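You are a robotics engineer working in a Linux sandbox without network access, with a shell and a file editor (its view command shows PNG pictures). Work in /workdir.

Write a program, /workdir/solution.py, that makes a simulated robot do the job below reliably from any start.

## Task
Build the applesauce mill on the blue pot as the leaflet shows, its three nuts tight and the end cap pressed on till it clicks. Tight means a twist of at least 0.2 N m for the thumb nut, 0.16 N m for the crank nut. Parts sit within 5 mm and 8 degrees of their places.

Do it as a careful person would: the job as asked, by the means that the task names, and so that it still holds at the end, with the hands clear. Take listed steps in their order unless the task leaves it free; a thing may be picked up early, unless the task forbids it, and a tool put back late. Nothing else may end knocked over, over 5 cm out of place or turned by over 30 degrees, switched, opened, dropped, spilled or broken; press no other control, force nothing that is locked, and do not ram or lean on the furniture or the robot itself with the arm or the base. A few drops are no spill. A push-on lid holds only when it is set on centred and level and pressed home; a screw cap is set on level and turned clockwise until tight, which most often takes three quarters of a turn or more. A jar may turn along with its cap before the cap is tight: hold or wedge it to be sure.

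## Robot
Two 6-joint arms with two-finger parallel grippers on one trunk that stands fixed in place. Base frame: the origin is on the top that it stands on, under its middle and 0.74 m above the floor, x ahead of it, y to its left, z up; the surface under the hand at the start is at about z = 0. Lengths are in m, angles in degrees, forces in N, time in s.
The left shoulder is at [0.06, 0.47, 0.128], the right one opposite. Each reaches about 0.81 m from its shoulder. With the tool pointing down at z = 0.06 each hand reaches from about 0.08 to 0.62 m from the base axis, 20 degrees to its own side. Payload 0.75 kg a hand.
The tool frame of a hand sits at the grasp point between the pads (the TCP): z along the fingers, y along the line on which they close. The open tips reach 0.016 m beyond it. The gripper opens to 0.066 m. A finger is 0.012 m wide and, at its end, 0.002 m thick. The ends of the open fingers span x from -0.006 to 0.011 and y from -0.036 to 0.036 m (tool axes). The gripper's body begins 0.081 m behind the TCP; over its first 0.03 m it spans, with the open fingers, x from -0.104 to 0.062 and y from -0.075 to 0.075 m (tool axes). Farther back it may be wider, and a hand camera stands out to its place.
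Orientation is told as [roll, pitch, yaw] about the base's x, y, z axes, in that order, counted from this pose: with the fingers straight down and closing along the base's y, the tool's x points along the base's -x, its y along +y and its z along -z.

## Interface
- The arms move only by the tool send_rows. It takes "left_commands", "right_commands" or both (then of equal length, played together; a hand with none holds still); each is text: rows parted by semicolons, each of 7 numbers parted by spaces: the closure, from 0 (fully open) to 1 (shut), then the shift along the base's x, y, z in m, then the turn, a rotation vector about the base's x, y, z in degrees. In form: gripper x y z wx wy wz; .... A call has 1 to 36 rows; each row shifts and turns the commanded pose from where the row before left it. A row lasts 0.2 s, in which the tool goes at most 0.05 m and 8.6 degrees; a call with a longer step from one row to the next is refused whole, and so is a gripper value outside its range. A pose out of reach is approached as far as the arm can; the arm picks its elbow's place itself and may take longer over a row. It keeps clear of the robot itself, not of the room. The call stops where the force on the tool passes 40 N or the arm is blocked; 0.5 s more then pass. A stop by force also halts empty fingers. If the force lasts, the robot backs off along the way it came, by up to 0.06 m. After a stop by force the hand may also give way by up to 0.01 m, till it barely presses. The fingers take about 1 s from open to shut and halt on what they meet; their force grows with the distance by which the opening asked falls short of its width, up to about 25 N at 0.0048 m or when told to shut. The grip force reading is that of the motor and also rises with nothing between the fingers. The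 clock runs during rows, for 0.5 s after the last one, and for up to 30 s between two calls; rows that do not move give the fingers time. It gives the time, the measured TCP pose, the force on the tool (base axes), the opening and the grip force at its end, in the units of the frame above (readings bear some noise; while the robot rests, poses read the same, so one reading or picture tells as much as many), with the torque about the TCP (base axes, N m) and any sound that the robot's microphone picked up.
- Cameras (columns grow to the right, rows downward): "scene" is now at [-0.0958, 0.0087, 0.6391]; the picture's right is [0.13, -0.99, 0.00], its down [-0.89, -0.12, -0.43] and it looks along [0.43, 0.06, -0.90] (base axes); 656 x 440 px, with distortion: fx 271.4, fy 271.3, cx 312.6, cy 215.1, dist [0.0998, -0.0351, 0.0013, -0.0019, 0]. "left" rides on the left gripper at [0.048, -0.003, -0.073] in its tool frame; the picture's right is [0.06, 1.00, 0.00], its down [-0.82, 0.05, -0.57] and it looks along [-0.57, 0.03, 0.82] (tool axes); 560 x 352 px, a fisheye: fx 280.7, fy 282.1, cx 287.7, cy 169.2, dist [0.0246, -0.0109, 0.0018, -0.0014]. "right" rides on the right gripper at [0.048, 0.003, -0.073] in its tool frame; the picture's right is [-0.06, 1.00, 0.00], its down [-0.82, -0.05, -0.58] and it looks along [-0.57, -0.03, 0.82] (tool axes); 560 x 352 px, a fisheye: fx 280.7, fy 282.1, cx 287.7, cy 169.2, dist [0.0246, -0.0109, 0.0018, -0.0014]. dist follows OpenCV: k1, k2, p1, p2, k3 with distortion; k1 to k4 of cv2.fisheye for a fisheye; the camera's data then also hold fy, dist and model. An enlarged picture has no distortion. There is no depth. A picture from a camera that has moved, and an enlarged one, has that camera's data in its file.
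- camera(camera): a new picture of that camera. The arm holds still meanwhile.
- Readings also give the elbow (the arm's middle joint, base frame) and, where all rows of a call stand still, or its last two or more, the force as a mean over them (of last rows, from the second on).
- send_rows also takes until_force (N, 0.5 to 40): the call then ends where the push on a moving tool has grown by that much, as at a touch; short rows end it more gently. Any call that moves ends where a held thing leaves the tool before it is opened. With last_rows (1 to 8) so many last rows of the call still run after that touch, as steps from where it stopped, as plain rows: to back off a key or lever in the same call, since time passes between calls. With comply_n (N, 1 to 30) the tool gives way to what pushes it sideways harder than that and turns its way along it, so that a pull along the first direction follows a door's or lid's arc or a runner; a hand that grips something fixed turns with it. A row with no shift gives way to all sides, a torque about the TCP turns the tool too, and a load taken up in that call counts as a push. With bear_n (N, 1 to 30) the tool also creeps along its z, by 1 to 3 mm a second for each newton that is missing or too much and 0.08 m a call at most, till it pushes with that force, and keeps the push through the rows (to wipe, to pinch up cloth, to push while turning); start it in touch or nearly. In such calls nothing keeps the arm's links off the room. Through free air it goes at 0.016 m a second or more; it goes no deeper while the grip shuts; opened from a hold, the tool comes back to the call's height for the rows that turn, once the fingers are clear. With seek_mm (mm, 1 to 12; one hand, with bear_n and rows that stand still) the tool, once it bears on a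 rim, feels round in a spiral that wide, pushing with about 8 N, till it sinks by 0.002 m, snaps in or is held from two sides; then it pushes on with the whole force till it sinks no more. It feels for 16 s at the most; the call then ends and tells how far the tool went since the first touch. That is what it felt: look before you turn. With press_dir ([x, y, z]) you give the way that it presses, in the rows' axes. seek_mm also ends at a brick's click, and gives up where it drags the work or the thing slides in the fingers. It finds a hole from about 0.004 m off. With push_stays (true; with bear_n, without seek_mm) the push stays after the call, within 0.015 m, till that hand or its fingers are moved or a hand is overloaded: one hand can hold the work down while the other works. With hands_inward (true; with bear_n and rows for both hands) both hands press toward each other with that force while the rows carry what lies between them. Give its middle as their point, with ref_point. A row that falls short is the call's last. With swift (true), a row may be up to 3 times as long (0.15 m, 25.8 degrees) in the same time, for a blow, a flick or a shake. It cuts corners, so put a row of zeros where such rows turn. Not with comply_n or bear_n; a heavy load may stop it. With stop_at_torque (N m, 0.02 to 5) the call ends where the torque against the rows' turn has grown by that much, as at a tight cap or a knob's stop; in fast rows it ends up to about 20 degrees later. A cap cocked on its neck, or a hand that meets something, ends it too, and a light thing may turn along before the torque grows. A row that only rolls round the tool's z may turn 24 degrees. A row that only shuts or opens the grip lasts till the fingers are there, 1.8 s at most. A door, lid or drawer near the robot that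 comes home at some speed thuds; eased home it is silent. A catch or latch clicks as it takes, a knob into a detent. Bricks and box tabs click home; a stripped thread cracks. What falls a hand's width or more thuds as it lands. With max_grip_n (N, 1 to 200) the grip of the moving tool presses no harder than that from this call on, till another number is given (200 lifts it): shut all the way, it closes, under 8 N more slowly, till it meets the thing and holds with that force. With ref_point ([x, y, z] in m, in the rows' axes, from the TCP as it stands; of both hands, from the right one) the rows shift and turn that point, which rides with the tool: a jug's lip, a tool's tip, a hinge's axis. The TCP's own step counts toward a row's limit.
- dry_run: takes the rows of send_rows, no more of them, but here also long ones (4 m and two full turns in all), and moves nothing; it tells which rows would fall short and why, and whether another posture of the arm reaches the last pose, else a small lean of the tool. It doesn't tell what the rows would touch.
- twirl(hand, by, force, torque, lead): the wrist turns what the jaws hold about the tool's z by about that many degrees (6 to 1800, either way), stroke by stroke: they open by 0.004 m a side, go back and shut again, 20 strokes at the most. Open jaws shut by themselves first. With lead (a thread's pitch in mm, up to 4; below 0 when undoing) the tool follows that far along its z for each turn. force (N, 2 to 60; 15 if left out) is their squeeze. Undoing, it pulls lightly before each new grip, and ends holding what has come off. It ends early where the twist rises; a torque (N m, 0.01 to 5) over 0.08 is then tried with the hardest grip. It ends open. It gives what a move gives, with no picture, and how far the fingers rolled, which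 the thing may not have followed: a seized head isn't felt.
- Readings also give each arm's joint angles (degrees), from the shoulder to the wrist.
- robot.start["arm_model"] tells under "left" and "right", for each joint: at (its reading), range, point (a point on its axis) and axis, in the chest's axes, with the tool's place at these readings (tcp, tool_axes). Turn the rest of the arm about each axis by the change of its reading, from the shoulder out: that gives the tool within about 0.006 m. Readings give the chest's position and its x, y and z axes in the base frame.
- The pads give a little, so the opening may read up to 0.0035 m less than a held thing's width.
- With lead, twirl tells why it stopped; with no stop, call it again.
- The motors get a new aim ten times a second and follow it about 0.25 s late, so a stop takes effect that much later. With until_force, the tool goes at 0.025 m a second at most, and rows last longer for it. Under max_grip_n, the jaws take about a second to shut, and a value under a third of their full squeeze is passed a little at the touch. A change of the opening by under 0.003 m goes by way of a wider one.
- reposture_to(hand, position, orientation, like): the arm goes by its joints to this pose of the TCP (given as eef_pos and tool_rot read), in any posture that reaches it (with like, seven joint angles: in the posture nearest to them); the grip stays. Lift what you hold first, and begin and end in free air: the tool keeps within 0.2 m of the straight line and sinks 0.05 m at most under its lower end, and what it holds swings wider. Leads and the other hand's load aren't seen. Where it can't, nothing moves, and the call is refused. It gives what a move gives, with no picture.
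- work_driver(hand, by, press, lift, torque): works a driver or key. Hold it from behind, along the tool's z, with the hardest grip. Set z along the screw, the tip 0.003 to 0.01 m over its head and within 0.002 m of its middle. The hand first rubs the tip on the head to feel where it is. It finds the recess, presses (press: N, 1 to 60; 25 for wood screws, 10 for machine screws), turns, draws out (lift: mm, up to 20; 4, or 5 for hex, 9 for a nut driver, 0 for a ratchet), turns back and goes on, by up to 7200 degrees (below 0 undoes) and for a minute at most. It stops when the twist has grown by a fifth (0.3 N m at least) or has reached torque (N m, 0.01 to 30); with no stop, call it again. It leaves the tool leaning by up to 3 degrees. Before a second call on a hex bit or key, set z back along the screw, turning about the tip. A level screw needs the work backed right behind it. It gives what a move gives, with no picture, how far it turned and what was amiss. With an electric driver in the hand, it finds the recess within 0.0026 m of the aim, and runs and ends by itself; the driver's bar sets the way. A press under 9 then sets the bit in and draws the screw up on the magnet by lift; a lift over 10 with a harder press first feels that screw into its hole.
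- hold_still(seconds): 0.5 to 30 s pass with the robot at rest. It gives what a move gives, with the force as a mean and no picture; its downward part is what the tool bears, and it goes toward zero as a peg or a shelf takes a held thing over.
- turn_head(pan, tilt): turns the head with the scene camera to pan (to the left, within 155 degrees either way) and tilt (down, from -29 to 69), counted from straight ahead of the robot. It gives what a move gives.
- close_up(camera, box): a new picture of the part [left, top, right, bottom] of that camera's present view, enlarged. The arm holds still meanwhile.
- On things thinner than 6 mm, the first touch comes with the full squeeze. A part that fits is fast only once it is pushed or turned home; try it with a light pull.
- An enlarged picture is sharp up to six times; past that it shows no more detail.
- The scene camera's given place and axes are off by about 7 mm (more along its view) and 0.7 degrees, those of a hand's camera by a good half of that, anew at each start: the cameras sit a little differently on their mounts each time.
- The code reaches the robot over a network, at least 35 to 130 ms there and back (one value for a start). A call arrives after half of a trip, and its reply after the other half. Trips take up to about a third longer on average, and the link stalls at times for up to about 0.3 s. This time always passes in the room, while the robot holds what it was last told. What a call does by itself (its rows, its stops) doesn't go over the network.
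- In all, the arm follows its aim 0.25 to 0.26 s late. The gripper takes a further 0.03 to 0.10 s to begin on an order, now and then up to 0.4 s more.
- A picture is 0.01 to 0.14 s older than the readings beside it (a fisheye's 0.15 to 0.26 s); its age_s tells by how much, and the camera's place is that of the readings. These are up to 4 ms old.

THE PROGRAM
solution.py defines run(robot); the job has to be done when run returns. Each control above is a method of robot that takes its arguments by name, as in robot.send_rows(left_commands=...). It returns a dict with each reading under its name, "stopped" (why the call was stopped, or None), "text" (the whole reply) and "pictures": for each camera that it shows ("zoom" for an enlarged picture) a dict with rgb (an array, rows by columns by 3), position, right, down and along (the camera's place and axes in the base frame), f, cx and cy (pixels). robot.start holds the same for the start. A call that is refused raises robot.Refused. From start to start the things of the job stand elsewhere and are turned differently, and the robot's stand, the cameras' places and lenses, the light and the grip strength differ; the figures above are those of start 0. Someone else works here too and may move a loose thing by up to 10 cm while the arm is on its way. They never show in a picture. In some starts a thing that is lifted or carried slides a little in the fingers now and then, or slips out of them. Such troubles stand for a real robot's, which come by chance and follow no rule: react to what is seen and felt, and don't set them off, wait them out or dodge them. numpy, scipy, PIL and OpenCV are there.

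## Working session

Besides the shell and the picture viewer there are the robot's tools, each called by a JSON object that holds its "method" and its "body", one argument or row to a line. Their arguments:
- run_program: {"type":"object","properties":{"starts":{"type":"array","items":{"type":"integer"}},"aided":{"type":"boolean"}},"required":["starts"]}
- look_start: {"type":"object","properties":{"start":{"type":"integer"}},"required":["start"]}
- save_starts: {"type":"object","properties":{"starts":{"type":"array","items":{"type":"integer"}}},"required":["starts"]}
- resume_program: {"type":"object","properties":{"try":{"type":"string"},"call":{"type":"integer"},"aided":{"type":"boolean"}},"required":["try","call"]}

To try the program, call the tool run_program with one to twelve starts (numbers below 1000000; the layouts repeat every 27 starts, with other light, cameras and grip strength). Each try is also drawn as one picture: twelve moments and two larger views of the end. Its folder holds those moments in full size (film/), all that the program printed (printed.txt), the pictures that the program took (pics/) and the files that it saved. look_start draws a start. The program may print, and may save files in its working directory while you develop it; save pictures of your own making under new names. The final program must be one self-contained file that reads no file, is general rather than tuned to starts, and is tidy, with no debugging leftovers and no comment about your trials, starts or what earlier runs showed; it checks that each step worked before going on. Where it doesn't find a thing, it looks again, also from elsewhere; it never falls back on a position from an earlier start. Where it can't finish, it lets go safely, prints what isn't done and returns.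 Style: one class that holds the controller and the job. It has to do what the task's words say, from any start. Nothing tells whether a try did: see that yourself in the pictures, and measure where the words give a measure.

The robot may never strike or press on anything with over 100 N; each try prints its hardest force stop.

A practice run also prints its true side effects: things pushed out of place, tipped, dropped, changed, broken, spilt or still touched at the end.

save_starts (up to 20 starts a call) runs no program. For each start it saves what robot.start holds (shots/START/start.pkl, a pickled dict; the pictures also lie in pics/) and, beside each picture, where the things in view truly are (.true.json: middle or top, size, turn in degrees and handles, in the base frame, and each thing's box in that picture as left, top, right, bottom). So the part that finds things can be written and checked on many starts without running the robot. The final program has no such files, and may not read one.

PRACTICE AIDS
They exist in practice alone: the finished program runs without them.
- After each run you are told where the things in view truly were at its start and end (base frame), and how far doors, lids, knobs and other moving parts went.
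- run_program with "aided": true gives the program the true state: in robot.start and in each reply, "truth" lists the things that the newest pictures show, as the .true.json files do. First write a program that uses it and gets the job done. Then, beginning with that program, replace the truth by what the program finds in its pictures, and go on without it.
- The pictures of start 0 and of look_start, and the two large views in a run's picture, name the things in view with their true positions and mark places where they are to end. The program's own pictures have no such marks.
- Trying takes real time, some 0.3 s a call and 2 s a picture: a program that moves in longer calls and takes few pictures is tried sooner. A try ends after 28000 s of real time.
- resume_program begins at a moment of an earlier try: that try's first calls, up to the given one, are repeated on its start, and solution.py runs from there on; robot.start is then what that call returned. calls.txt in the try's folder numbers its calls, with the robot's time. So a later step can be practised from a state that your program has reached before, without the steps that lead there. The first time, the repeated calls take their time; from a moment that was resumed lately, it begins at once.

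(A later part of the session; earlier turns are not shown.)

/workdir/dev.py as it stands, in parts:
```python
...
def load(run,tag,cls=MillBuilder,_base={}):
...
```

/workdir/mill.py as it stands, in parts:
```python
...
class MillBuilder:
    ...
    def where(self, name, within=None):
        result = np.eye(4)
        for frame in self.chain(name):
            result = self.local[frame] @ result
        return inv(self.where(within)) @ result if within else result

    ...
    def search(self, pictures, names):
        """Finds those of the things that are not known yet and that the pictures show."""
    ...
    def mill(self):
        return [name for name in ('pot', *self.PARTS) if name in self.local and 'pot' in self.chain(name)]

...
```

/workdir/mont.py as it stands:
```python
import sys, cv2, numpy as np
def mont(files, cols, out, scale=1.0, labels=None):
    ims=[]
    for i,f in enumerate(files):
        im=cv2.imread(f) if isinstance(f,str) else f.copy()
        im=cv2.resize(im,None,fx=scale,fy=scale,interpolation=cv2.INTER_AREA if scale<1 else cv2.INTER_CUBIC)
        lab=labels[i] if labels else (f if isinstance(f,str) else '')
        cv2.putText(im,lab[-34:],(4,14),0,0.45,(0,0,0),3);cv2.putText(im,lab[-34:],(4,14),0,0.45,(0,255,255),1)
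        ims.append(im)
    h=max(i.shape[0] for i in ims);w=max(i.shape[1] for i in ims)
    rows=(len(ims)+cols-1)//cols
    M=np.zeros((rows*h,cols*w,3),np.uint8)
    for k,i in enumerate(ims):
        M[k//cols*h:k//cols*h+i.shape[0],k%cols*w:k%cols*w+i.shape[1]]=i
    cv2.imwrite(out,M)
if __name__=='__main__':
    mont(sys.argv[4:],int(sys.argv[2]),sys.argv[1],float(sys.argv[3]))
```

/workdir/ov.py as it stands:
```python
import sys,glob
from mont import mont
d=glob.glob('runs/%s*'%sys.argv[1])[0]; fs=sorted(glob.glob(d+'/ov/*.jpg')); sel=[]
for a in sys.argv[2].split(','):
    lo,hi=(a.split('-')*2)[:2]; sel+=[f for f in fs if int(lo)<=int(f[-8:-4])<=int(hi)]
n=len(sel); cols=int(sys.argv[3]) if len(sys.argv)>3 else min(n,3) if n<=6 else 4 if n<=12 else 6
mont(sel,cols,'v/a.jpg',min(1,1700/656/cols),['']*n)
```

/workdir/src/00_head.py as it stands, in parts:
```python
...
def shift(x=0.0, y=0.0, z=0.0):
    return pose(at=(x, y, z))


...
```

```bash
cd /workdir && for d in runs/039_* runs/038_*; do echo == $d; awk '/SAVE tighten crank nut/{f=1} f&&/REVOLVE|REFIND crank \[/{print} f&&/ roll /&&c<4{print; c++} /SAVE (screw|hold)/{print}' $d/log.txt | sed 's/  */ /g; s/lead \[[^]]*\]//' | cut -c1-110 | head -6; done
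```

```text
== runs/039_start283
== runs/039_start286
781 1151 REVOLVE crank -72 300
782 1155 roll -43 to 9 T 0.00  0.0419 rel 0 base -73 play 0 tilt 11
791 1164 roll -13 to -4 T -0.07  0.026 rel 0 base -61 play 0 tilt 11
799 1182 REFIND crank [-0. -0. -0.] 1.8s
801 1186 REFIND crank [-0. -0. -0.] 2.5s
813 1208 roll 300 to 152 T 0.01  0.0251 rel 292 base -68 play 4 tilt 10
== runs/039_start291
816 1197 REVOLVE crank 95 290
817 1199 roll -100 to -141 T -0.03  0.0418 rel 0 base 4 play 0 tilt 10
824 1213 roll 165 to 24 T 0.04  0.0254 rel 13 base -145 play 0 tilt 9
828 1216 REFIND crank [0. 0. 0.] 2.1s
829 1220 roll -17 to 6 T -0.03  0.0425 rel 12 base -143 play 0 tilt 11
830 1220 REFIND crank [-0. 0. 0.] 1.7s
== runs/039_start292
853 1126 REVOLVE crank -17 295
854 1128 roll -91 to -30 T -0.00  0.0426 rel 0 base 73 play 0 tilt 10
861 1136 roll 48 to 18 T 0.09  0.0266 rel 1 base 26 play 0 tilt 10
871 1156 REFIND crank [ 0. 0. -0.] 2.8s
875 1166 REFIND crank [0. 0. 0.] 1.8s
884 1180 roll 300 to 151 T 0.00  0.025 rel 296 base 24 play 3 tilt 8
== runs/039_start293
== runs/039_start294
733 1032 REVOLVE crank 45 325
734 1034 roll -108 to -123 T -0.03  0.0418 rel 0 base 44 play 0 tilt 10
742 1046 roll 80 to -43 T 0.03  0.0266 rel 0 base -36 play 1 tilt 10
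751 1066 REFIND crank [0. 0. 0.] 1.6s
765 1090 roll 300 to 150 T 0.08  0.0248 rel 294 base -40 play 4 tilt 9
768 1095 roll -299 to -150 T -0.05  0.0418 rel 295 base -35 play -1 tilt 10
== runs/039_start295
851 1265 REVOLVE crank 145 305
852 1268 roll 120 to 157 T 0.02  0.042 rel 0 base -35 play 0 tilt 9
859 1281 roll -159 to -2 T -0.04  0.0268 rel 0 base 124 play 0 tilt 9
867 1299 REFIND crank [-0. 0. 0.] 1.9s
883 1326 roll 300 to 150 T 0.00  0.0256 rel 294 base 119 play 3 tilt 11
886 1331 roll -300 to -150 T -0.04  0.0424 rel 294 base 123 play 0 tilt 11
== runs/039_start296
774 1150 REVOLVE crank 129 295
775 1153 roll -77 to -2 T -0.01  0.0426 rel 0 base -51 play 0 tilt 10
784 1169 roll -160 to -163 T -0.06  0.0251 rel 215 base -40 play 0 tilt 10
788 1173 REFIND crank [ 0. 0. -152.] 2.0s
789 1177 roll 152 to -11 T 0.06  0.0421 rel 219 base -44 play 0 tilt 11
797 1191 roll -152 to -162 T -0.00  0.0252 rel 74 base -44 play 0 tilt 11
== runs/039_start297
824 1205 REVOLVE crank -54 310
847 1247 roll 300 to 148 T 0.03  0.025 rel 0 base 28 play 5 tilt 9
850 1252 roll -300 to -152 T 0.00  0.042 rel 0 base 33 play 0 tilt 11
854 1259 roll 300 to 148 T 0.04  0.0268 rel 294 base 28 play 4 tilt 10
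857 1264 roll -299 to -152 T 0.02  0.0418 rel 293 base 34 play 0 tilt 11
932 1365 REVOLVE crank -61 92
== runs/039_start298
800 1180 REVOLVE crank -89 305
801 1182 roll 34 to 31 T 0.01  0.0418 rel 0 base 1 play 0 tilt 9
810 1192 roll -34 to -3 T -0.05  0.0264 rel 359 base 34 play -1 tilt 9
818 1210 REFIND crank [0. 0. 0.] 1.8s
824 1223 REFIND crank [ 0. 0. -0.] 1.8s
832 1236 roll 300 to 147 T 0.04  0.0267 rel 294 base 29 play 3 tilt 10
== runs/039_start299
764 1114 REVOLVE crank 149 295
765 1116 roll 92 to 159 T 0.01  0.042 rel 0 base -120 play 0 tilt 11
773 1130 roll -145 to 13 T -0.00  0.0249 rel 357 base 22 play 0 tilt 10
778 1135 roll 5 to 19 T 0.03  0.0419 rel 357 base 21 play 0 tilt 10
788 1145 roll -4 to 14 T -0.04  0.0251 rel 357 base 24 play -1 tilt 10
796 1162 REFIND crank [-0. 0. -0.] 2.0s
== runs/039_start300
810 1213 REVOLVE crank -76 305
811 1216 roll 77 to 17 T -0.01  0.0418 rel 0 base -76 play 0 tilt 11
820 1226 roll -21 to -4 T -0.06  0.027 rel 0 base -56 play 0 tilt 11
828 1245 REFIND crank [ 0. 0. -0.] 1.6s
830 1248 REFIND crank [0. 0. 0.] 1.9s
842 1271 roll 300 to 151 T 0.06  0.0262 rel 294 base -64 play 4 tilt 10
== runs/038_start271
786 1128 REVOLVE crank 170 305
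787 1130 roll 93 to 132 T -0.01  0.0427
791 1134 REFIND crank [ 0. -0. -0.] 1.9s
795 1146 roll -135 to -4 T -0.01  0.0257
817 1185 roll 300 to 147 T 0.10  0.0248
820 1191 roll -299 to -153 T 0.01  0.0419
== runs/038_start275
774 1118 REVOLVE crank -68 305
775 1122 roll -103 to 8 T 0.01  0.042
784 1131 roll -13 to -5 T -0.04  0.0265
792 1150 REFIND crank [ 0. 0. -0.] 2.0s
805 1174 roll 300 to 148 T 0.02  0.027
808 1180 roll -299 to -152 T 0.02  0.042
== runs/038_start281
919 1230 REVOLVE crank 66 295
920 1233 roll -108 to -116 T -0.00  0.0418
929 1247 roll 131 to 15 T 0.02  0.0266
951 1288 roll 300 to 150 T 0.02  0.0251
954 1293 roll -299 to -150 T -0.02  0.042
1057 1429 REVOLVE crank -69 90
== runs/038_start282
884 1146 REVOLVE crank -146 315
885 1148 roll 73 to 81 T 0.04  0.042
894 1161 roll -101 to -19 T -0.04  0.0267
902 1180 REFIND crank [-0. 0. 0.] 1.8s
916 1205 roll 300 to 148 T 0.04  0.0267
919 1211 roll -299 to -152 T 0.01  0.0417
== runs/038_start283
848 1208 REVOLVE crank 26 315
849 1211 roll -92 to -88 T 0.02  0.042
856 1220 roll 71 to -18 T 0.03  0.0262
866 1241 REFIND crank [ 0. 0. -0.] 1.4s
878 1263 roll 300 to 151 T 0.04  0.0266
881 1268 roll -300 to -149 T 0.03  0.0427
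== runs/038_start284
1205 1569 REVOLVE crank -132 300
1206 1571 roll 73 to 79 T 0.00  0.0418
1217 1585 roll -72 to 7 T -0.00  0.0253
1242 1629 roll 300 to 151 T 0.05  0.0266
1245 1634 roll -299 to -150 T -0.01  0.0427
1361 1774 REVOLVE crank -67 91
== runs/038_start285
741 1095 REVOLVE crank 71 285
742 1098 roll -136 to -116 T -0.02  0.042
749 1111 roll 147 to 31 T 0.05  0.0251
769 1149 roll 300 to 150 T 0.03  0.0251
772 1156 roll -299 to -150 T 0.01  0.042
786 1179 REFIND crank [ 0. 0. -9.] 2.0s
== runs/038_start286
== runs/038_start287
795 1231 REVOLVE crank -170 310
796 1233 roll 104 to 109 T 0.05  0.0422
803 1246 roll -120 to -10 T -0.06  0.0251
814 1268 REFIND crank [ 0. -0. -0.] 1.5s
819 1279 REFIND crank [ 0. 0. -0.] 1.9s
826 1293 roll 300 to 147 T 0.03  0.0253
== runs/038_start288
838 1185 REVOLVE crank 17 290
839 1187 roll -81 to -62 T 0.01  0.042
847 1198 roll 87 to 25 T 0.03  0.0254
855 1215 REFIND crank [ 0. 0. -0.] 2.0s
857 1219 REFIND crank [ 0. 0. -0.] 1.3s
868 1239 roll 300 to 153 T 0.03  0.0265
== runs/038_start289
794 1166 REVOLVE crank -121 295
795 1168 roll 79 to 73 T -0.01  0.0419
804 1179 roll -56 to 16 T -0.00  0.0266
812 1197 REFIND crank [-0. 0. 0.] 1.6s
814 1201 REFIND crank [ 0. -0. -0.] 1.4s
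824 1221 roll 300 to 152 T 0.01  0.0253
== runs/038_start290
901 1270 REVOLVE crank -102 295
911 1286 roll -36 to 15 T -0.01  0.0251
919 1304 REFIND crank [-0. -0. -0.] 1.5s
934 1330 roll 300 to 150 T 0.05  0.0266
937 1335 roll -300 to -150 T -0.02  0.0426
943 1344 roll 300 to 150 T 0.11  0.0251
```

```bash
cd /workdir && python3 ov.py 039_start283 801,803,804,815,816,820 3; cat dev.py
```

```text
import sys,pickle,time,os; sys.path.insert(0,'/workdir')
from mill import *
np.set_printoptions(precision=2,suppress=True,linewidth=200)
NAMES={'enamel pot':'pot','pot collar':'collar','mill bowl':'bowl','sieve disc':'sieve','spindle':'spindle','spindle holder':'holder','sweep paddle':'paddle','spring':'spring','thrust washer':'washer','bridge bar':'bar','bearing bush':'bush','crank':'crank','wooden grip':'grip','thumb nut':'first thumb nut','crank nut':'crank nut','end cap':'cap'}
def truth_poses(truth):
    out={}
    for t in truth:
        n=NAMES.get(t['name'])
        if not n: continue
        if n in out: n='second thumb nut'
        T=shift(*t['centre'][:2],t['foot_top_z'][0])@spin(t['yaw'])
        out[n]=T@shift(-.0301) if n=='crank' else T
    return out
def overlay(m,pic,founds,label=''):
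    im=cv2.cvtColor(np.clip(pic['rgb']*min(3,235/np.percentile(pic['rgb'],99)),0,255).astype(np.uint8),cv2.COLOR_RGB2BGR)
    for i,(n,f) in enumerate(founds):
        if f is None: continue
        for p,s in zip(f['pixels'],f['support']):
            cv2.circle(im,(int(round(p[0]*8)),int(round(p[1]*8))),6,(0,255,0) if s>.4 else (255,0,255),-1,cv2.LINE_AA,3)
        t='%s q%.2f s%.1f'%(n,f['quality'],f['surprise'])
        cv2.putText(im,t,(4,34+16*i),0,.5,(0,0,0),3); cv2.putText(im,t,(4,34+16*i),0,.5,(0,255,255),1)
    cv2.putText(im,label,(4,16),0,.5,(0,0,0),3); cv2.putText(im,label,(4,16),0,.5,(255,255,255),1)
    return im

class Counted:
    def __init__(self,robot,owner,n=0): self._r=robot; self._o=owner; self.n=n; self.start=robot.start; self.Refused=robot.Refused; self.truth={}; self.seen={}; self.t=0; self.wall={}
    def __getattr__(self,k):
        f=getattr(self._r,k)
        def g(**kw):
            t=time.time(); r=f(**kw); self.n+=1; self.wall[k]=self.wall.get(k,0)+time.time()-t
            if r.get('truth'): self.truth=r['truth']
            for t in self.truth:
                o=self.seen.get((t['name'],0,0,0)); n=NAMES.get(t['name'])
                if o and n and norm(np.subtract(o['centre'],t['centre']))>.006 and max(t['foot_top_z'][0],o['foot_top_z'][0])<.002 and self._o.parent.get(n) not in('left','right'): self._o.log('MOVED',n,o['centre'],t['centre'],t['tilt'])
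                self.seen[t['name'],*np.round(t['centre'],2)*('thumb' in t['name'])]=t
            self.t=r.get('time_s',self.t)
            if k not in('camera','close_up','dry_run'):
                extra=[l for l in r['text'].split('\n') if l and not l.startswith(('left_','right_','time_s','chest','head pan','truth','left joints allow','right joints allow','stops so far'))]
                extra=[l for l in extra if not l.startswith(('Done','All '))or len(l)>40]
                if r['stopped'] or extra: self._o.log('   TEXT',k,r['stopped'],extra)
            return r
        return g
class Dev(MillBuilder):
    def __init__(self,robot,state=None):
        self.f=open('log.txt','w',buffering=1); self.pic=None; os.makedirs('ov',exist_ok=True); os.makedirs('st',exist_ok=True); self.t0=time.time(); self.watching=None; self.ctx={}
        if state:
            st=pickle.load(open('/workdir/runs/'+state,'rb'))
            class R: start=pickle.load(open('/workdir/shots/0/start.pkl','rb'))
            super().__init__(R); self.robot=Counted(robot,self,st.pop('n')); self.__dict__.update(st)
        else: super().__init__(Counted(robot,self))
    def log(self,*a): print('%d %.0f'%(self.robot.n,self.robot.t),*a,file=self.f)
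    def state(self,but=()): return dict({k:v for k,v in self.__dict__.items() if k not in ('f','pic','fs','robot','skins','body','finger','t0','random',*but)},n=self.robot.n)
    def save(self,tag,**ctx):
        self.ctx=ctx; pickle.dump(self.state(),open('st/%s.pkl'%tag.replace(' ','_'),'wb')); self.log('SAVE',tag,'wall %.0f'%(time.time()-self.t0))
    def flush(self):
        if self.pic is not None:
            cv2.imwrite('ov/%04d.jpg'%self.pic['n'],overlay(self,self.pic,self.fs,'%d %s'%(self.pic['n'],self.pic['camera'])))
            self.log(' PIC',self.pic['n'],self.pic['camera'][:5],'; '.join('%s q%.2f s%.1f n%d'%(n,f['quality'],f['surprise'],len(f['pixels'])) for n,f in self.fs if f))
        self.pic=None
    def take(self,camera,points=None):
        self.flush(); self.pic=super().take(camera,points); self.fs=[]
        if self.pic:
            self.pic['n']=self.robot.n
            pickle.dump(dict(self.state(('lens','unknown')),pic={k:(cv2.imencode('.jpg',v,[1,97])[1] if k=='rgb' else v) for k,v in self.pic.items() if k!='smooth'}),open('st/p%04d.pkl'%self.robot.n,'wb'))
        return self.pic
    def fit(self,*a,**k):
        f=super().fit(*a,**k); self.tried=getattr(self,'tried',[])[-3:]+[f]; return f
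    def learn(self,name,within,information,pull):
        self.used=next((f for f in getattr(self,'tried',[]) if f and f['information'] is information),None); super().learn(name,within,information,pull)
    def measure(self,pic,name,**k):
        self.tried=[]; self.used=None; r=super().measure(pic,name,**k); f=self.used or (self.tried or [None])[0]
        self.fs.append((name+('' if r else '!')+('*' if self.used and f is not self.tried[0] else ''),f)); self.tried=[]; self.used=None; return r
    def look(self,*a,**k):
        r=super().look(*a,**k); self.flush(); self.off(); return r
    def off(self,*a):
        if self.watching: self.log('    off',self.offset(self.watching),*a)
    def follow(self,hand,tools,*a,**k):
        pre=(self.aim[hand].copy(),self.posture(hand,self.read[hand]),[self.posture(hand,self.as_read(hand,t)) for t in tools],self.droop[hand].copy())
        r=super().follow(hand,tools,*a,**k)
        pickle.dump((self.robot.n,hand,*pre,self.aim[hand].copy(),self.posture(hand,self.read[hand]),(a or [k.get('free',True)])[0],self.held(hand),r[hand+'_ft_force'],r[hand+'_ft_torque']),open('moves.pkl','ab'))
        if tools: self.log('  mv',hand[0],len(tools),'err',(step_between(tools[-1],self.where(hand))[:3]*1e3).round(1),'lead',self.lead(hand).round(1),'F',r[hand+'_ft_force'],'op',r[hand+'_opening'],*(['off',self.offset(self.watching).round(1)] if self.watching else []))
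        return r
    def show_truth(self,names):
        for t in self.robot.truth:
            n=NAMES.get(t['name'])
            if n in names or (n and 'thumb' in n and 'second thumb nut' in names): self.log('TRUE',n,t['centre'],'yaw',t['yaw'],'tilt',t['tilt'],t['foot_top_z'],'| est',(self.where(n)[:3,3]*1e3).round(1),'yaw %.1f tilt %.1f'%(bearing(self.where(n)[:,0]),lean(self.where(n))))
    def pick(self,hand,name,grasp):
        self.log('PICK',name,hand,'tilt %.0f'%(180-lean(grasp))); super().pick(hand,name,grasp)
        self.log('HELD',name,step_between(inv(grasp),self.where(name,hand))*[1e3,1e3,1e3,1,1,1],self.opening[hand])
    def insert(self,hand,name,*a):
        if self.watching!=name: self.save('held '+name,hand=hand,name=name)
        self.watching=name; return super().insert(hand,name,*a)
    def roll(self,hand,angle,pace):
        t=super().roll(hand,angle,pace); self.log('  roll %.0f to %.0f T %.2f'%(angle,self.aim[hand][5],t),'lead',self.lead(hand).round(1),self.opening[hand],self.rel()); return t
    def rel(self):
        n=getattr(self,'nut',None)
        if not n: return ''
        Y={t['name']:t for t in self.robot.truth}; c=[t for t in self.robot.truth if t['name']==n.replace('first ','').replace('second ','')]
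        b=Y.get('spindle' if n=='crank nut' else 'mill bowl')
        if not (c and b): return ''
        t=min(c,key=lambda t:norm(self.where(n)[:2,3]-t['centre'][:2])); a=t['yaw']-b['yaw']; a0=self.nut0.setdefault(n,a)
        return 'rel %d base %d'%((a0-a)%360,b['yaw'])+(' play %d tilt %d'%(wrapped(Y['crank']['yaw']-b['yaw'],90),Y['crank']['tilt']) if n=='crank nut' else '')
    def tighten(self,name):
        self.save('tighten '+name); self.nut=name; self.nut0=getattr(self,'nut0',{}); super().tighten(name); self.log('DONE tight',name); self.show_truth(self.mill())
    def revolve(self,name,heading):
        self.save('revolve '+name); self.log('REVOLVE',name,round(self.heading(name)),round(heading)); super().revolve(name,heading)
    def line_up(self,*a):
        self.log('LINE',a[1],round(a[2],1)); return super().line_up(*a)
    def add_part(self,name):
        self.save('before '+name); super().add_part(name)
    def inspect(self,name,*a,**k):
        try: super().inspect(name,*a,**k)
        finally: self.watching=None
        self.show_truth(self.mill())
    def review(self):
        b={n:self.where(n) for n in self.things()}; t=time.time(); super().review(); self.flush()
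        self.log('REVIEW','%.0fs'%(time.time()-t),[(n,((self.where(n)-T)[:2,3]*1e3).round()) for n,T in b.items() if norm((self.where(n)-T)[:2,3])>.004])
    def stir(self,*a):
        r=super().stir(*a); self.log('STIR',r); return r
    def survey(self):
        super().survey(); self.check_survey()
    def report(self,problem):
        import traceback; self.flush(); self.watching=None; self.log('MISHAP',repr(problem)); self.save('mishap %d'%self.robot.n); traceback.print_exc(file=self.f)
        self.mishaps=getattr(self,'mishaps',0)+1
        if self.mishaps>9: raise SystemExit
    def secure_cap(self):
        self.save('press'); super().secure_cap(); self.log('DONE click'); self.show_truth(self.mill())
    def refind(self,picture,name,frame,*a,**k):
        b=self.local[frame]; t=time.time(); super().refind(picture,name,frame,*a,**k)
        if time.time()-t>.7 or b is not self.local[frame]: self.log('REFIND',name,(untwist(inv(b)@self.local[frame])*[1e3,1e3,1e3,57,57,57])[[0,1,5]].round(),'%.1fs'%(time.time()-t))
    def claim(self,camera,name,guess):
        self.tried=[]; r=super().claim(camera,name,guess); f=max(filter(None,self.tried[-2 if name=='crank' else -1:]),key=lambda f:f['quality'],default=None)
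        self.log('CLAIM',name,guess[:2,3],r,f and 'q%.2f c%.2f'%(f['quality'],self.miscolour(self.pic,name,f['pose'])))
        self.fs.append((name+('' if r else '!'),f)); self.flush(); return r
    def check_survey(self):
        TP=truth_poses(list(self.robot.seen.values())); bad=[]
        for n,T in TP.items():
            if n not in self.local: bad.append(n+' MISSING'); continue
            e=min(norm((self.where(n)-X)[:2,3]) for k,X in TP.items() if k[-9:]==n[-9:]); p=self.PARTS[n].period if n!='pot' else 180
            a=abs(wrapped(bearing(T[:,0])-bearing(self.where(n)[:,0]),p)) if p else 0
            if e>.02 or a>8: bad.append('%s %.0fmm %.0fdeg'%(n,e*1e3,a))
        self.log('SURVEY',bad,[self.where(n)[:2,3] if n in self.local else None for n in self.SOUGHT[:2]],'wall %.0f'%(time.time()-self.t0))
        r=self.relief()[0]; im=np.dstack([np.clip(r*800+80,0,255)*(r>=0)]*3); im[...,2]+=self.unknown*3000; cv2.imwrite('map.png',im.clip(0,255).astype(np.uint8)[300:70:-1,430:70:-1])
    def aided_start(self):
        import json
        for h in self.HANDS: self.learn_mount(h)
        for h in self.HANDS: self.park(h)
        self.note(self.robot.turn_head(pan=4,tilt=57)); p=self.take('scene camera')
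        self.add_frame('scene camera',None,self.given_pose(p),spread((6,6,10),.7))
        TP=truth_poses(self.robot.truth); TP['holder']=TP['spindle']@shift(z=-.005)
        from t_plan import LF
        S=int(os.getcwd().split('start')[-1].split('_')[0])
        for n,T in TP.items(): self.add_frame(n,None,T,spread((4,4,.2),(.3,.3,3 if n not in self.PARTS or self.PARTS[n].period else .1)))
        self.add_frame('leaflet',None,shift(*LF[S%27]),spread((15,15,1),(.5,1,1)))
        for n in ('pot','collar','bowl','bar','leaflet'): self.look('scene camera',n,.03,self.near(n,.15))

def load(run,tag,cls=MillBuilder,_base={}):
    import glob
    st=pickle.load(open(glob.glob('/workdir/runs/%s*/st/%s.pkl'%(run,tag if isinstance(tag,str) else 'p%04d'%tag))[0],'rb'))
    if not _base:
        class R: start=pickle.load(open('/workdir/shots/0/start.pkl','rb'))
        _base.update(MillBuilder(R).__dict__)
    m=cls.__new__(cls); m.__dict__.update(_base); m.__dict__.update(st)
    if 'pic' in st:
        m.pic['rgb']=cv2.imdecode(m.pic['rgb'],1); m.pic['smooth']=cv2.GaussianBlur(m.pic['rgb'].astype(np.float32),(0,0),.8)
    return m
```

View /workdir/v/a.jpg

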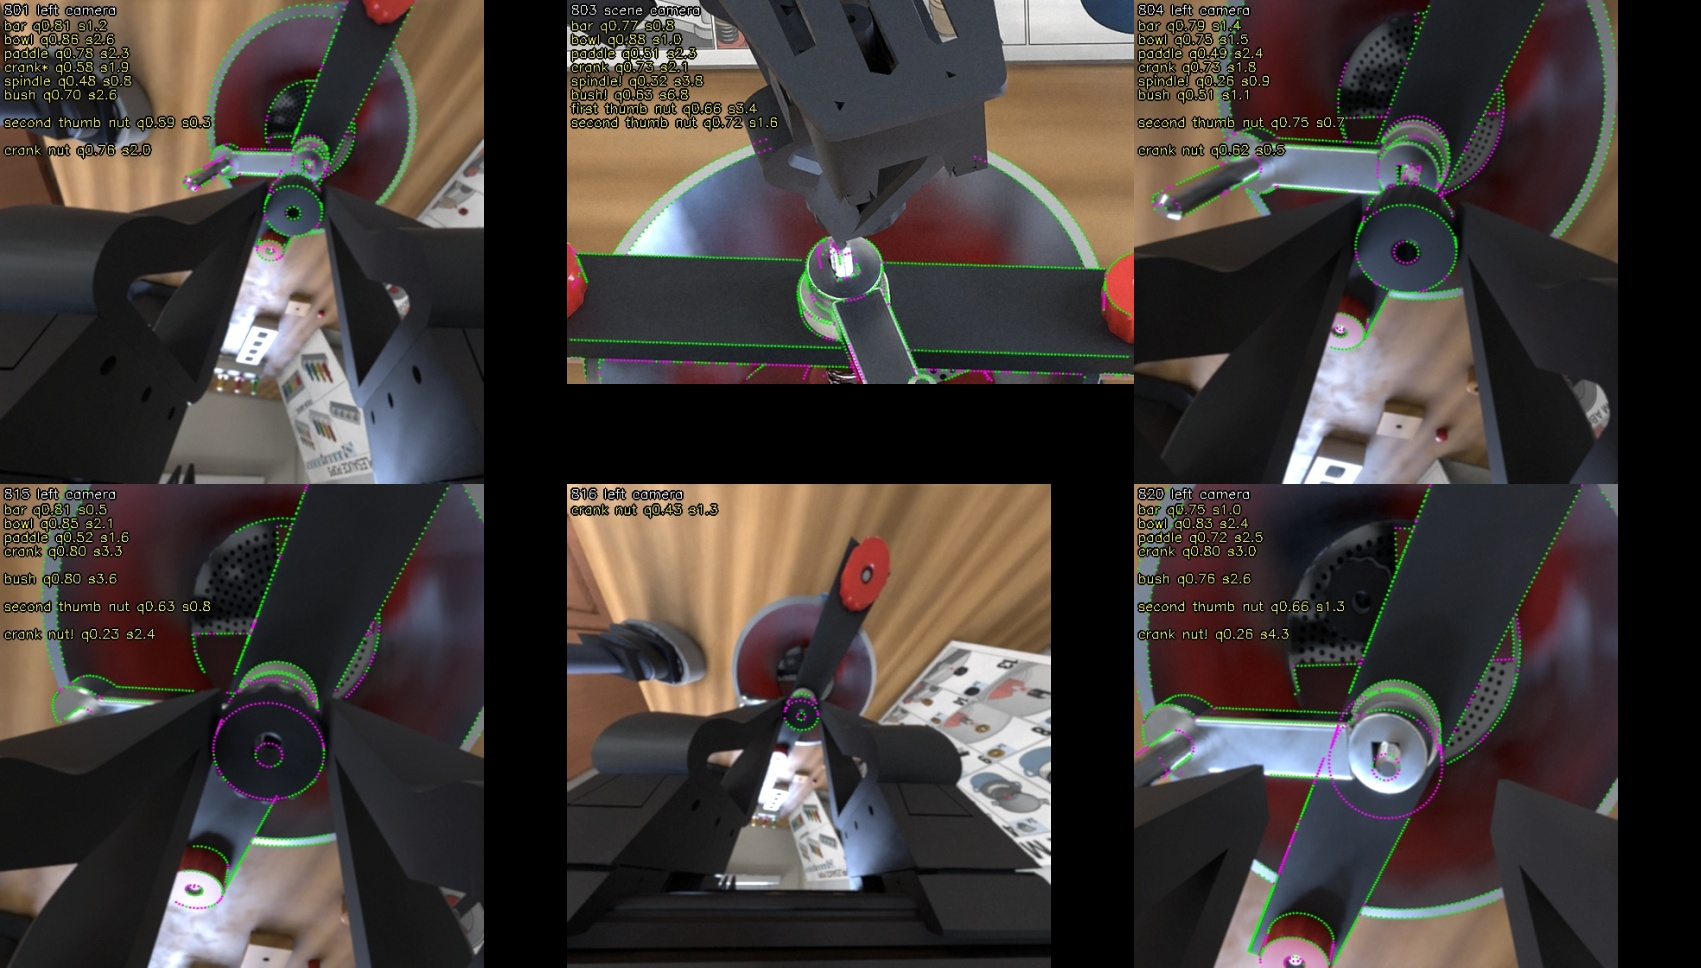

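```bash
cd /workdir && cat > t3.py <<'E'
import sys
from dev import *
run=sys.argv[1]
for n in map(int,sys.argv[2].split(',')):
    m=load(run,n)
    print('---',n)
    for k in ('sieve','spindle','paddle','bar','bush','crank'):
        if k in m.mill(): print(k,(m.local[k][:3,3]*1e3-m.PARTS[k].seat).round(1),'tilt',(np.degrees(m.local[k][:2,2])).round(1),end=' | ')
    top=m.where('spindle','bar')@shift(z=.105); print('\n top in bar',(top[:3,3]*1e3).round(1),'hub',(m.where('crank','bar')[:3,3]*1e3).round(1), 'bush',(m.where('bush','bar')[:3,3]*1e3).round(1),'bar',(m.where('bar')[:3,3]*1e3).round(1),'hand',(m.where('left','bar')[:3,3]*1e3).round(1))
E
OMP_NUM_THREADS=1 python3 t3.py 039_start283 801,803,804,815,816,820; grep -n "TRUE" runs/039_start283/log.txt | tail -14 | cut -c1-150
```

```text
--- 801
sieve [1.  0.6 0. ] tilt [0. 0.] | spindle [0. 0. 0.] tilt [0. 0.] | paddle [0. 0. 0.] tilt [0. 0.] | bar [0. 0. 0.] tilt [0. 0.] | bush [0. 0. 0.] tilt [ 0. -0.] | crank [0. 0. 0.] tilt [-0.7  9.4] | 
 top in bar [ 1.   0.6 35. ] hub [ 1.   0.6 19. ] bush [1.  0.6 0.5] bar [258.2  80.1 153.5] hand [-8.5  5.5 88.1]
--- 803
sieve [1.6 1.3 0.2] tilt [-0.  0.] | spindle [0.  0.2 0.2] tilt [-0.6  0.2] | paddle [0.4 0.1 0.2] tilt [ 1.7 -0.7] | bar [0.  0.6 0.3] tilt [0.1 0. ] | bush [-0.6 -0.2  0.2] tilt [-0.9 -0.5] | crank [-2.9 -0.5  2.7] tilt [-1.  10.2] | 
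 top in bar [ 1.   1.8 35.1] hub [-1.4  0.  21.8] bush [0.8 1.  0.8] bar [258.3  80.5 153.6] hand [-7.4 -2.1 75.1]
--- 804
sieve [1.8 1.3 0.5] tilt [-0.  0.] | spindle [0.1 0.2 0.5] tilt [-0.7  0.3] | paddle [0.4 0.1 0.6] tilt [ 1.2 -0.6] | bar [0.  0.6 0.2] tilt [0.1 0. ] | bush [-0.6 -0.2  0.2] tilt [-1.  -0.5] | crank [-3.3 -0.5  1.8] tilt [-1.4  9.9] | 
 top in bar [ 1.   1.9 35.8] hub [-1.6  0.  21.6] bush [0.9 1.1 1.5] bar [258.2  80.  153.5] hand [-7.3 -2.4 75.1]
--- 815
sieve [1.5 1.3 0. ] tilt [0. 0.] | spindle [0. 0. 0.] tilt [0. 0.] | paddle [0. 0. 0.] tilt [0. 0.] | bar [0. 0. 0.] tilt [0. 0.] | bush [0. 0. 0.] tilt [ 0. -0.] | crank [0. 0. 0.] tilt [-0.6  9.4] | 
 top in bar [ 1.5  1.3 35. ] hub [ 1.5  1.3 19. ] bush [1.5 1.3 0.5] bar [258.3  80.  153.5] hand [ 3.2  2.5 55.3]
--- 816
sieve [1.4 1.9 0.5] tilt [-0.1 -0. ] | spindle [-0.1  0.1  0.4] tilt [-1.4 -2.5] | paddle [ 0.   0.2 -0.1] tilt [0.7 1.1] | bar [-0.   0.3  0.4] tilt [-0.1 -0. ] | bush [ 0.7  0.  -0.1] tilt [-0.   0.7] | crank [-0.7 -0.1  0.6] tilt [-0.9  9.2] | 
 top in bar [-3.4 -1.1 35.4] hub [-3.3 -1.  20. ] bush [-1.2  0.1  0.9] bar [258.3  80.3 153.5] hand [ 2.8  2.5 55.6]
--- 820
sieve [1.4 1.9 0. ] tilt [0. 0.] | spindle [0. 0. 0.] tilt [0. 0.] | paddle [0. 0. 0.] tilt [0. 0.] | bar [0. 0. 0.] tilt [0. 0.] | bush [0. 0. 0.] tilt [ 0. -0.] | crank [0. 0. 0.] tilt [-0.7  9.4] | 
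 top in bar [ 1.4  1.9 35. ] hub [ 1.4  1.9 19. ] bush [1.4 1.9 0.5] bar [258.5  80.1 153.5] hand [ 4.1  3.8 98.5]
881:738 1066 TRUE first thumb nut [0.26, 0.166, 0.17] yaw 161.0 tilt 0 [0.163, 0.177] | est [260.6 169.9 164.8] yaw 43.5 tilt 0.3
923:770 1121 TRUE pot [0.257, 0.079, 0.04] yaw -90.0 tilt 0 [0.0, 0.08] | est [258.   83.1   0. ] yaw 89.1 tilt 0.2
924:770 1121 TRUE collar [0.257, 0.077, 0.083] yaw -32.0 tilt 0 [0.074, 0.092] | est [257.4  82.7  73.5] yaw 58.8 tilt 0.2
925:770 1121 TRUE bowl [0.257, 0.076, 0.125] yaw -92.0 tilt 0 [0.074, 0.175] | est [258.4  80.1  73.5] yaw 88.4 tilt 0.2
926:770 1121 TRUE sieve [0.256, 0.077, 0.089] yaw 5.0 tilt 0 [0.078, 0.1] | est [257.8  81.1  77.5] yaw 58.3 tilt 0.2
927:770 1121 TRUE spindle [0.256, 0.076, 0.139] yaw 24.0 tilt 2 [0.084, 0.194] | est [257.8  81.1  83.5] yaw 109.9 tilt 0.2
928:770 1121 TRUE paddle [0.256, 0.077, 0.102] yaw -156.0 tilt 0 [0.082, 0.122] | est [257.8  81.1  81.5] yaw 25.5 tilt 0.2
929:770 1121 TRUE spring [0.256, 0.077, 0.134] yaw 30.0 tilt 0 [0.122, 0.145] | est [257.6  81.  121.5] yaw 96.1 tilt 0.2
930:770 1121 TRUE washer [0.256, 0.076, 0.149] yaw 111.0 tilt 0 [0.145, 0.152] | est [257.5  81.  144.5] yaw -85.1 tilt 0.2
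931:770 1121 TRUE bar [0.256, 0.075, 0.158] yaw -92.0 tilt 0 [0.153, 0.163] | est [258.1  80.  153.5] yaw 88.4 tilt 0.2
932:770 1121 TRUE bush [0.256, 0.075, 0.163] yaw 91.0 tilt 2 [0.154, 0.173] | est [257.5  81.  154. ] yaw -7.6 tilt 0.2
933:770 1121 TRUE crank [0.225, 0.06, 0.193] yaw -156.0 tilt 11 [0.161, 0.226] | est [257.4  80.9 172.5] yaw -155.6 tilt 9.7
934:770 1121 TRUE first thumb nut [0.253, -0.014, 0.17] yaw -173.0 tilt 0 [0.163, 0.177] | est [260.6 169.9 163.5] yaw 43.2 tilt 0.2
935:770 1121 TRUE first thumb nut [0.26, 0.166, 0.17] yaw 161.0 tilt 0 [0.163, 0.177] | est [260.6 169.9 163.5] yaw 43.2 tilt 0.2
```

```bash
cd /workdir && cat > tq3.py <<'E'
import sys,glob,re
for d in sorted(glob.glob('runs/%s*'%sys.argv[1])):
    L=open(d+'/log.txt').read().split('\n')
    for nut in sys.argv[2].split(','):
        on=False; rows=[]; last=0; tot=0
        for l in L:
            if 'SAVE tighten '+nut in l: on=True
            if 'DONE tight '+nut in l: on=False
            m=re.search(r'roll (-?\d+) to (-?\d+) T (-?[\d.]+).* rel (\d+) base (-?\d+)',l) if on else None
            if m:
                a,to,T,rel,b=map(float,m.groups()); dl=(rel-last+30)%360-30; tot+=dl; last=rel; rows.append((a,T,tot))
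        if rows:
            idle=[T for a,T,t in rows if a>100]
            print(d[-3:],nut,'idle',' '.join('%d'%round(100*i) for i in idle),'|',' '.join('%d:%d'%(t,round(100*T)) for a,T,t in rows[-int(sys.argv[3]):] if abs(a)<20))
E
python3 tq3.py 039 first,second 9; python3 tq3.py 039 crank 22
```

```text
283 first idle 7 5 6 2 1 2 5 | 2169:34 2169:36 2169:26 2171:38 2171:32 2171:24 2173:42 2173:36 2173:31
283 second idle 6 4 5 1 -1 4 8 | 2174:24 2173:19 2173:18 2173:18 2173:24 2174:16 2178:53 2178:43 2179:37
286 first idle 2 6 0 3 3 0 5 | 2154:16 2161:16 2166:25 2169:32 2169:25 2169:18 2172:36 2172:30 2172:29
286 second idle 2 6 3 4 -1 0 3 | 2232:36 2232:31 2232:25 2233:40 2234:27 2234:23 2235:45 2235:33 2235:31
291 first idle 5 8 5 -1 1 3 | 1799:13 1807:27 1808:23 1812:30 1812:22 1811:23 1814:46 1814:37 1814:25
291 second idle 4 4 4 6 5 6 1 | 2171:35 2172:29 2172:27 2173:35 2173:31 2173:23 2175:44 2175:35 2175:27
292 first idle 4 1 7 6 5 1 7 | 2166:22 2166:20 2166:10 2175:42 2175:32 2176:22 2177:48 2177:38 2177:38
292 second idle 1 2 5 2 4 6 2 | 2163:20 2165:19 2170:29 2172:31 2172:21 2172:22 2174:39 2174:31 2174:28
294 first idle 4 3 12 2 5 3 2 | 2144:6 2159:19 2164:20 2171:31 2171:29 2170:21 2172:38 2172:34 2172:26
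294 second idle 8 7 7 4 3 1 6 | 2224:20 2229:28 2231:26 2233:37 2233:31 2233:28 2235:38 2236:33 2236:30
295 first idle 2 3 7 0 5 3 9 | 2146:7 2159:17 2167:25 2169:33 2169:28 2169:20 2172:38 2173:32 2173:28
295 second idle 1 4 3 7 2 5 5 | 2170:32 2170:29 2170:22 2172:39 2173:31 2173:27 2175:43 2175:35 2175:29
296 first idle 5 2 3 5 2 3 2 | 2171:35 2171:33 2171:22 2172:34 2172:29 2173:26 2174:39 2175:38 2175:35
296 second idle 4 6 5 7 4 -1 7 | 2171:30 2171:25 2172:31 2173:39 2173:30 2173:30 2175:37 2175:33 2175:35
297 first idle 1 0 6 5 5 6 7 | 2168:34 2168:23 2168:22 2172:38 2172:29 2172:24 2174:39 2174:35 2174:29
297 second idle 5 5 2 3 5 7 -2 | 2229:32 2229:26 2229:24 2232:34 2232:32 2232:24 2234:42 2234:38 2234:34
298 first idle 2 2 7 4 3 4 0 | 2167:10 2178:20 2184:29 2186:33 2185:31 2185:28 2187:39 2188:35 2188:28
298 second idle 3 2 5 3 2 6 2 | 2160:18 2165:24 2167:21 2170:32 2170:24 2170:17 2174:37 2174:31 2174:28
299 first idle 2 4 5 2 5 1 7 | 2141:6 2154:11 2166:21 2172:36 2172:30 2172:23 2173:40 2174:34 2174:31
299 second idle 5 3 7 6 2 4 0 | 2206:39 2207:33 2207:26 2208:42 2208:32 2209:27 2210:47 2210:42 2210:36
300 first idle 5 6 6 3 3 3 2 | 2155:12 2166:24 2170:31 2173:35 2173:30 2173:24 2174:39 2174:35 2175:33
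300 second idle 4 3 1 7 9 3 8 | 2170:34 2171:26 2171:21 2173:39 2173:31 2173:27 2173:38 2173:29 2173:29
286 crank idle 1 4 3 4 2 4 4 | 2085:6 2100:7 2114:8 2129:8 2141:21 2145:21 2149:29 2151:30 2152:36 2151:28 2151:28 2154:32 2155:33 2155:31 2156:30 2157:33 2157:32 2157:30 2159:36 2160:35 2160:31 2159:0
291 crank idle 4 7 4 4 5 5 4 9 | 2161:60 2161:31 2161:44 2161:40 2160:26 2160:49 2161:47 2160:47 2161:60 2160:48 2161:45 2161:60 2161:55 2161:56 2161:58 2161:54 2161:55 2161:67 2160:64 2160:63 2160:19
292 crank idle 0 6 5 2 2 3 5 | 2075:7 2090:16 2104:14 2119:17 2134:16 2145:31 2151:30 2161:42 2161:67 2161:56 2161:54 2162:64 2161:56 2161:54 2161:61 2161:58 2161:57 2161:61 2161:61 2161:60 2161:12
294 crank idle 8 1 6 1 5 6 5 | 2079:11 2093:15 2106:14 2117:14 2130:16 2140:22 2144:26 2148:28 2150:36 2151:26 2150:25 2153:35 2154:32 2153:28 2155:41 2154:34 2154:30 2156:34 2156:36 2156:28 2156:-6
295 crank idle 2 0 -2 4 2 8 4 3 | 2005:7 2021:10 2033:8 2048:4 2064:8 2075:1 2090:5 2104:3 2118:3 2133:10 2142:17 2147:23 2150:26 2153:29 2154:34 2153:27 2153:25 2157:33 2156:34 2156:35 2156:1
296 crank idle 6 0 | 
297 crank idle 3 4 5 5 3 7 3 | 1699:8 1714:6 1728:6 1743:2 1756:4 1770:2 1784:3 1799:6 1814:8 1829:5 1844:6 1857:23 1862:23 1865:16 1870:37 1869:31 1869:26 1871:35 1871:34 1871:33 1871:-1
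298 crank idle 4 5 4 2 4 4 5 | 2078:9 2093:7 2108:9 2123:9 2137:13 2145:25 2148:25 2150:34 2150:29 2150:22 2152:31 2153:33 2152:34 2152:26 2154:34 2155:31 2154:32 2156:42 2156:34 2156:35 2156:-3
299 crank idle 4 8 2 6 2 1 5 | 2050:9 2064:4 2080:4 2095:10 2109:7 2124:6 2136:20 2142:23 2146:25 2147:23 2147:9 2148:26 2150:31 2151:36 2151:30 2151:30 2152:31 2153:37 2153:38 2153:38 2153:-1
300 crank idle 6 5 8 3 3 4 3 | 2024:7 2039:10 2052:9 2067:7 2080:3 2094:6 2109:8 2124:5 2138:17 2145:23 2148:28 2150:27 2152:33 2153:32 2155:35 2155:34 2155:33 2156:38 2156:35 2156:34 2156:-1
```

```bash
cd /workdir && cat > ins.py <<'E'
import sys,glob,re
for name in sys.argv[2].split(','):
  print('=====',name)
  for d in sorted(sum((glob.glob('runs/%s*'%r) for r in sys.argv[1].split(',')),[])):
    L=open(d+'/log.txt').read().split('\n'); out=[]; on=False; mv=[]
    for l in L:
        if 'LINE '+name+' ' in l: on=True; mv=[]; q=''
        elif on and ' mv ' in l:
            o=[float(v) for v in re.search(r'off \[(.*)\]',l).group(1).split()]; mv.append(o[2])
        elif on and 'PIC' in l:
            m=re.search(name+r'([!*]? q[\d.]+) s',l.split(';')[-1]); q+=m.group(1) if m else ' none'
        elif on and '  off' in l:
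            o=[float(v) for v in re.search(r'off \[(.*)\]',l).group(1).split()]
            out.append('%s%s (%s)'%(' '.join('%.0f'%z for z in mv[-3:]),q,' '.join('%.1f'%v for v in o[:3])+' t%.0f'%((o[3]**2+o[4]**2)**.5))); on=False
    print(d[5:8],d[-3:],' || '.join(out))
E
python3 ins.py 038,039 "crank nut,first thumb nut,second thumb nut"
```

```text
===== crank nut
038 271 9 7 7 q0.69 (-0.2 0.5 6.9 t1)
038 275 14 9 6 q0.76 (0.7 -0.1 6.6 t1)
038 281 12 8 6 q0.62 (0.5 -0.7 6.1 t1)
038 282 11 7 5 q0.67 (0.9 -0.7 5.3 t1)
038 283 17 12 6 q0.61 (0.9 0.5 7.2 t0)
038 284 14 10 6 q0.61 (1.0 -0.9 7.1 t1)
038 285 16 10 6 q0.63 (-0.2 0.3 6.4 t2)
038 286 
038 287 14 8 6 q0.65 (-0.1 -0.1 5.8 t1)
038 288 11 11 6 q0.62 (0.2 0.3 6.8 t1)
038 289 16 10 5 q0.70 (-0.2 0.7 6.3 t1)
038 290 16 10 6 q0.62 (-0.2 0.5 6.1 t1)
039 283 11 9 7! q0.23 q0.43 (-4.5 3.2 7.6 t3)
039 286 15 8 5 q0.72 (-0.2 -2.4 5.9 t1)
039 291 18 9 6 q0.71 (0.6 0.2 6.2 t1)
039 292 16 12 7 q0.54 (0.6 -0.3 6.4 t0)
039 293 
039 294 15 10 5 q0.73 (0.6 0.5 6.2 t1)
039 295 10 7 7 q0.71 (0.2 0.7 6.6 t1)
039 296 14 10 6 q0.76 (-1.0 0.2 7.0 t1)
039 297 15 11 5 q0.70 (-0.1 -0.7 5.7 t0)
039 298 14 9 6 q0.69 (-0.7 -1.0 7.5 t1)
039 299 18 12 6 q0.80 (-0.3 1.1 6.7 t1)
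039 300 15 10 6 q0.70 (-0.7 -0.1 5.7 t1)
===== first thumb nut
038 271 12 8 6 q0.72 (0.6 -1.1 5.1 t1)
038 275 17 10 6 q0.76 (0.4 -1.1 5.3 t1)
038 281 17 11 6 q0.72 (-1.3 -0.6 5.3 t1)
038 282 16 10 5 q0.75 (1.1 0.4 5.2 t1)
038 283 16 11 6 q0.73 (-0.1 0.5 5.2 t1)
038 284 14 9 6 q0.74 (0.0 -0.3 5.6 t1)
038 285 12 8 7 q0.74 (0.2 0.9 5.0 t0)
038 286 14 10 6 q0.70 (0.0 0.4 5.5 t1)
038 287 13 8 6 q0.69 (-0.5 0.5 5.7 t1)
038 288 12 7 6 q0.69 (0.2 0.4 5.0 t0)
038 289 16 10 6 q0.73 (1.1 0.4 5.5 t0)
038 290 12 8 5 q0.73 (0.2 -0.2 4.3 t0)
039 283 17 12 6* q0.68 (0.7 0.1 4.7 t0)
039 286 17 12 6 q0.74 (0.2 -0.3 5.2 t0)
039 291 14 14 6 q0.71 (0.8 0.0 4.6 t1)
039 292 14 11 6 q0.68 (0.2 -0.6 4.7 t1)
039 293 
039 294 15 11 5 q0.73 (1.3 -0.4 5.0 t1)
039 295 17 12 6 q0.72 (0.3 -0.5 5.4 t1)
039 296 16 11 6 q0.71 (0.4 0.4 4.9 t1)
039 297 17 11 6 q0.70 (0.4 0.2 4.9 t1)
039 298 12 7 6 q0.68 (0.2 -1.2 5.3 t1)
039 299 13 10 6 q0.72 (0.3 0.1 6.0 t0)
039 300 17 12 6 q0.68 (-0.3 0.1 5.4 t0)
===== second thumb nut
038 271 11 7 5 q0.73 (-1.2 -0.0 4.9 t1)
038 275 14 13 6 q0.82 (-0.2 -0.5 5.5 t0)
038 281 17 10 6 q0.73 (0.9 1.0 5.2 t0)
038 282 16 10 6 q0.71 (0.2 0.3 5.2 t1)
038 283 14 10 7 q0.73 (0.3 0.2 4.8 t0)
038 284 15 15 6 q0.66 (0.3 0.9 5.9 t0)
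038 285 14 11 6 q0.71 (1.1 -0.6 5.4 t0)
038 286 
038 287 12 10 6 q0.77 (-0.6 0.3 6.1 t0)
038 288 13 7 5 q0.68 (-1.4 0.1 5.3 t0)
038 289 13 10 6 q0.73 (1.2 0.2 5.2 t0)
038 290 16 9 6 q0.73 (-0.0 0.3 4.5 t0)
039 283 17 10 6 q0.74 (0.6 0.6 4.3 t1)
039 286 13 9 6 q0.70 (0.7 -0.8 5.0 t0)
039 291 14 14 6 q0.73 (0.1 -0.3 5.2 t0)
039 292 14 10 6 q0.73 (-0.4 -1.5 5.2 t0)
039 293 
039 294 16 10 5 q0.78 (0.2 -0.5 5.5 t0)
039 295 11 8 6 q0.72 (0.1 -0.3 5.2 t0)
039 296 18 11 6 q0.76 (-0.3 -0.4 5.6 t1)
039 297 17 11 6 q0.76 (-0.7 0.1 5.5 t0)
039 298 16 10 5 q0.74 (-1.5 0.3 5.3 t1)
039 299 16 9 6 q0.80 (-0.2 -0.8 6.3 t0)
039 300 14 9 4 q0.72 (-0.1 -0.4 5.0 t1)
```

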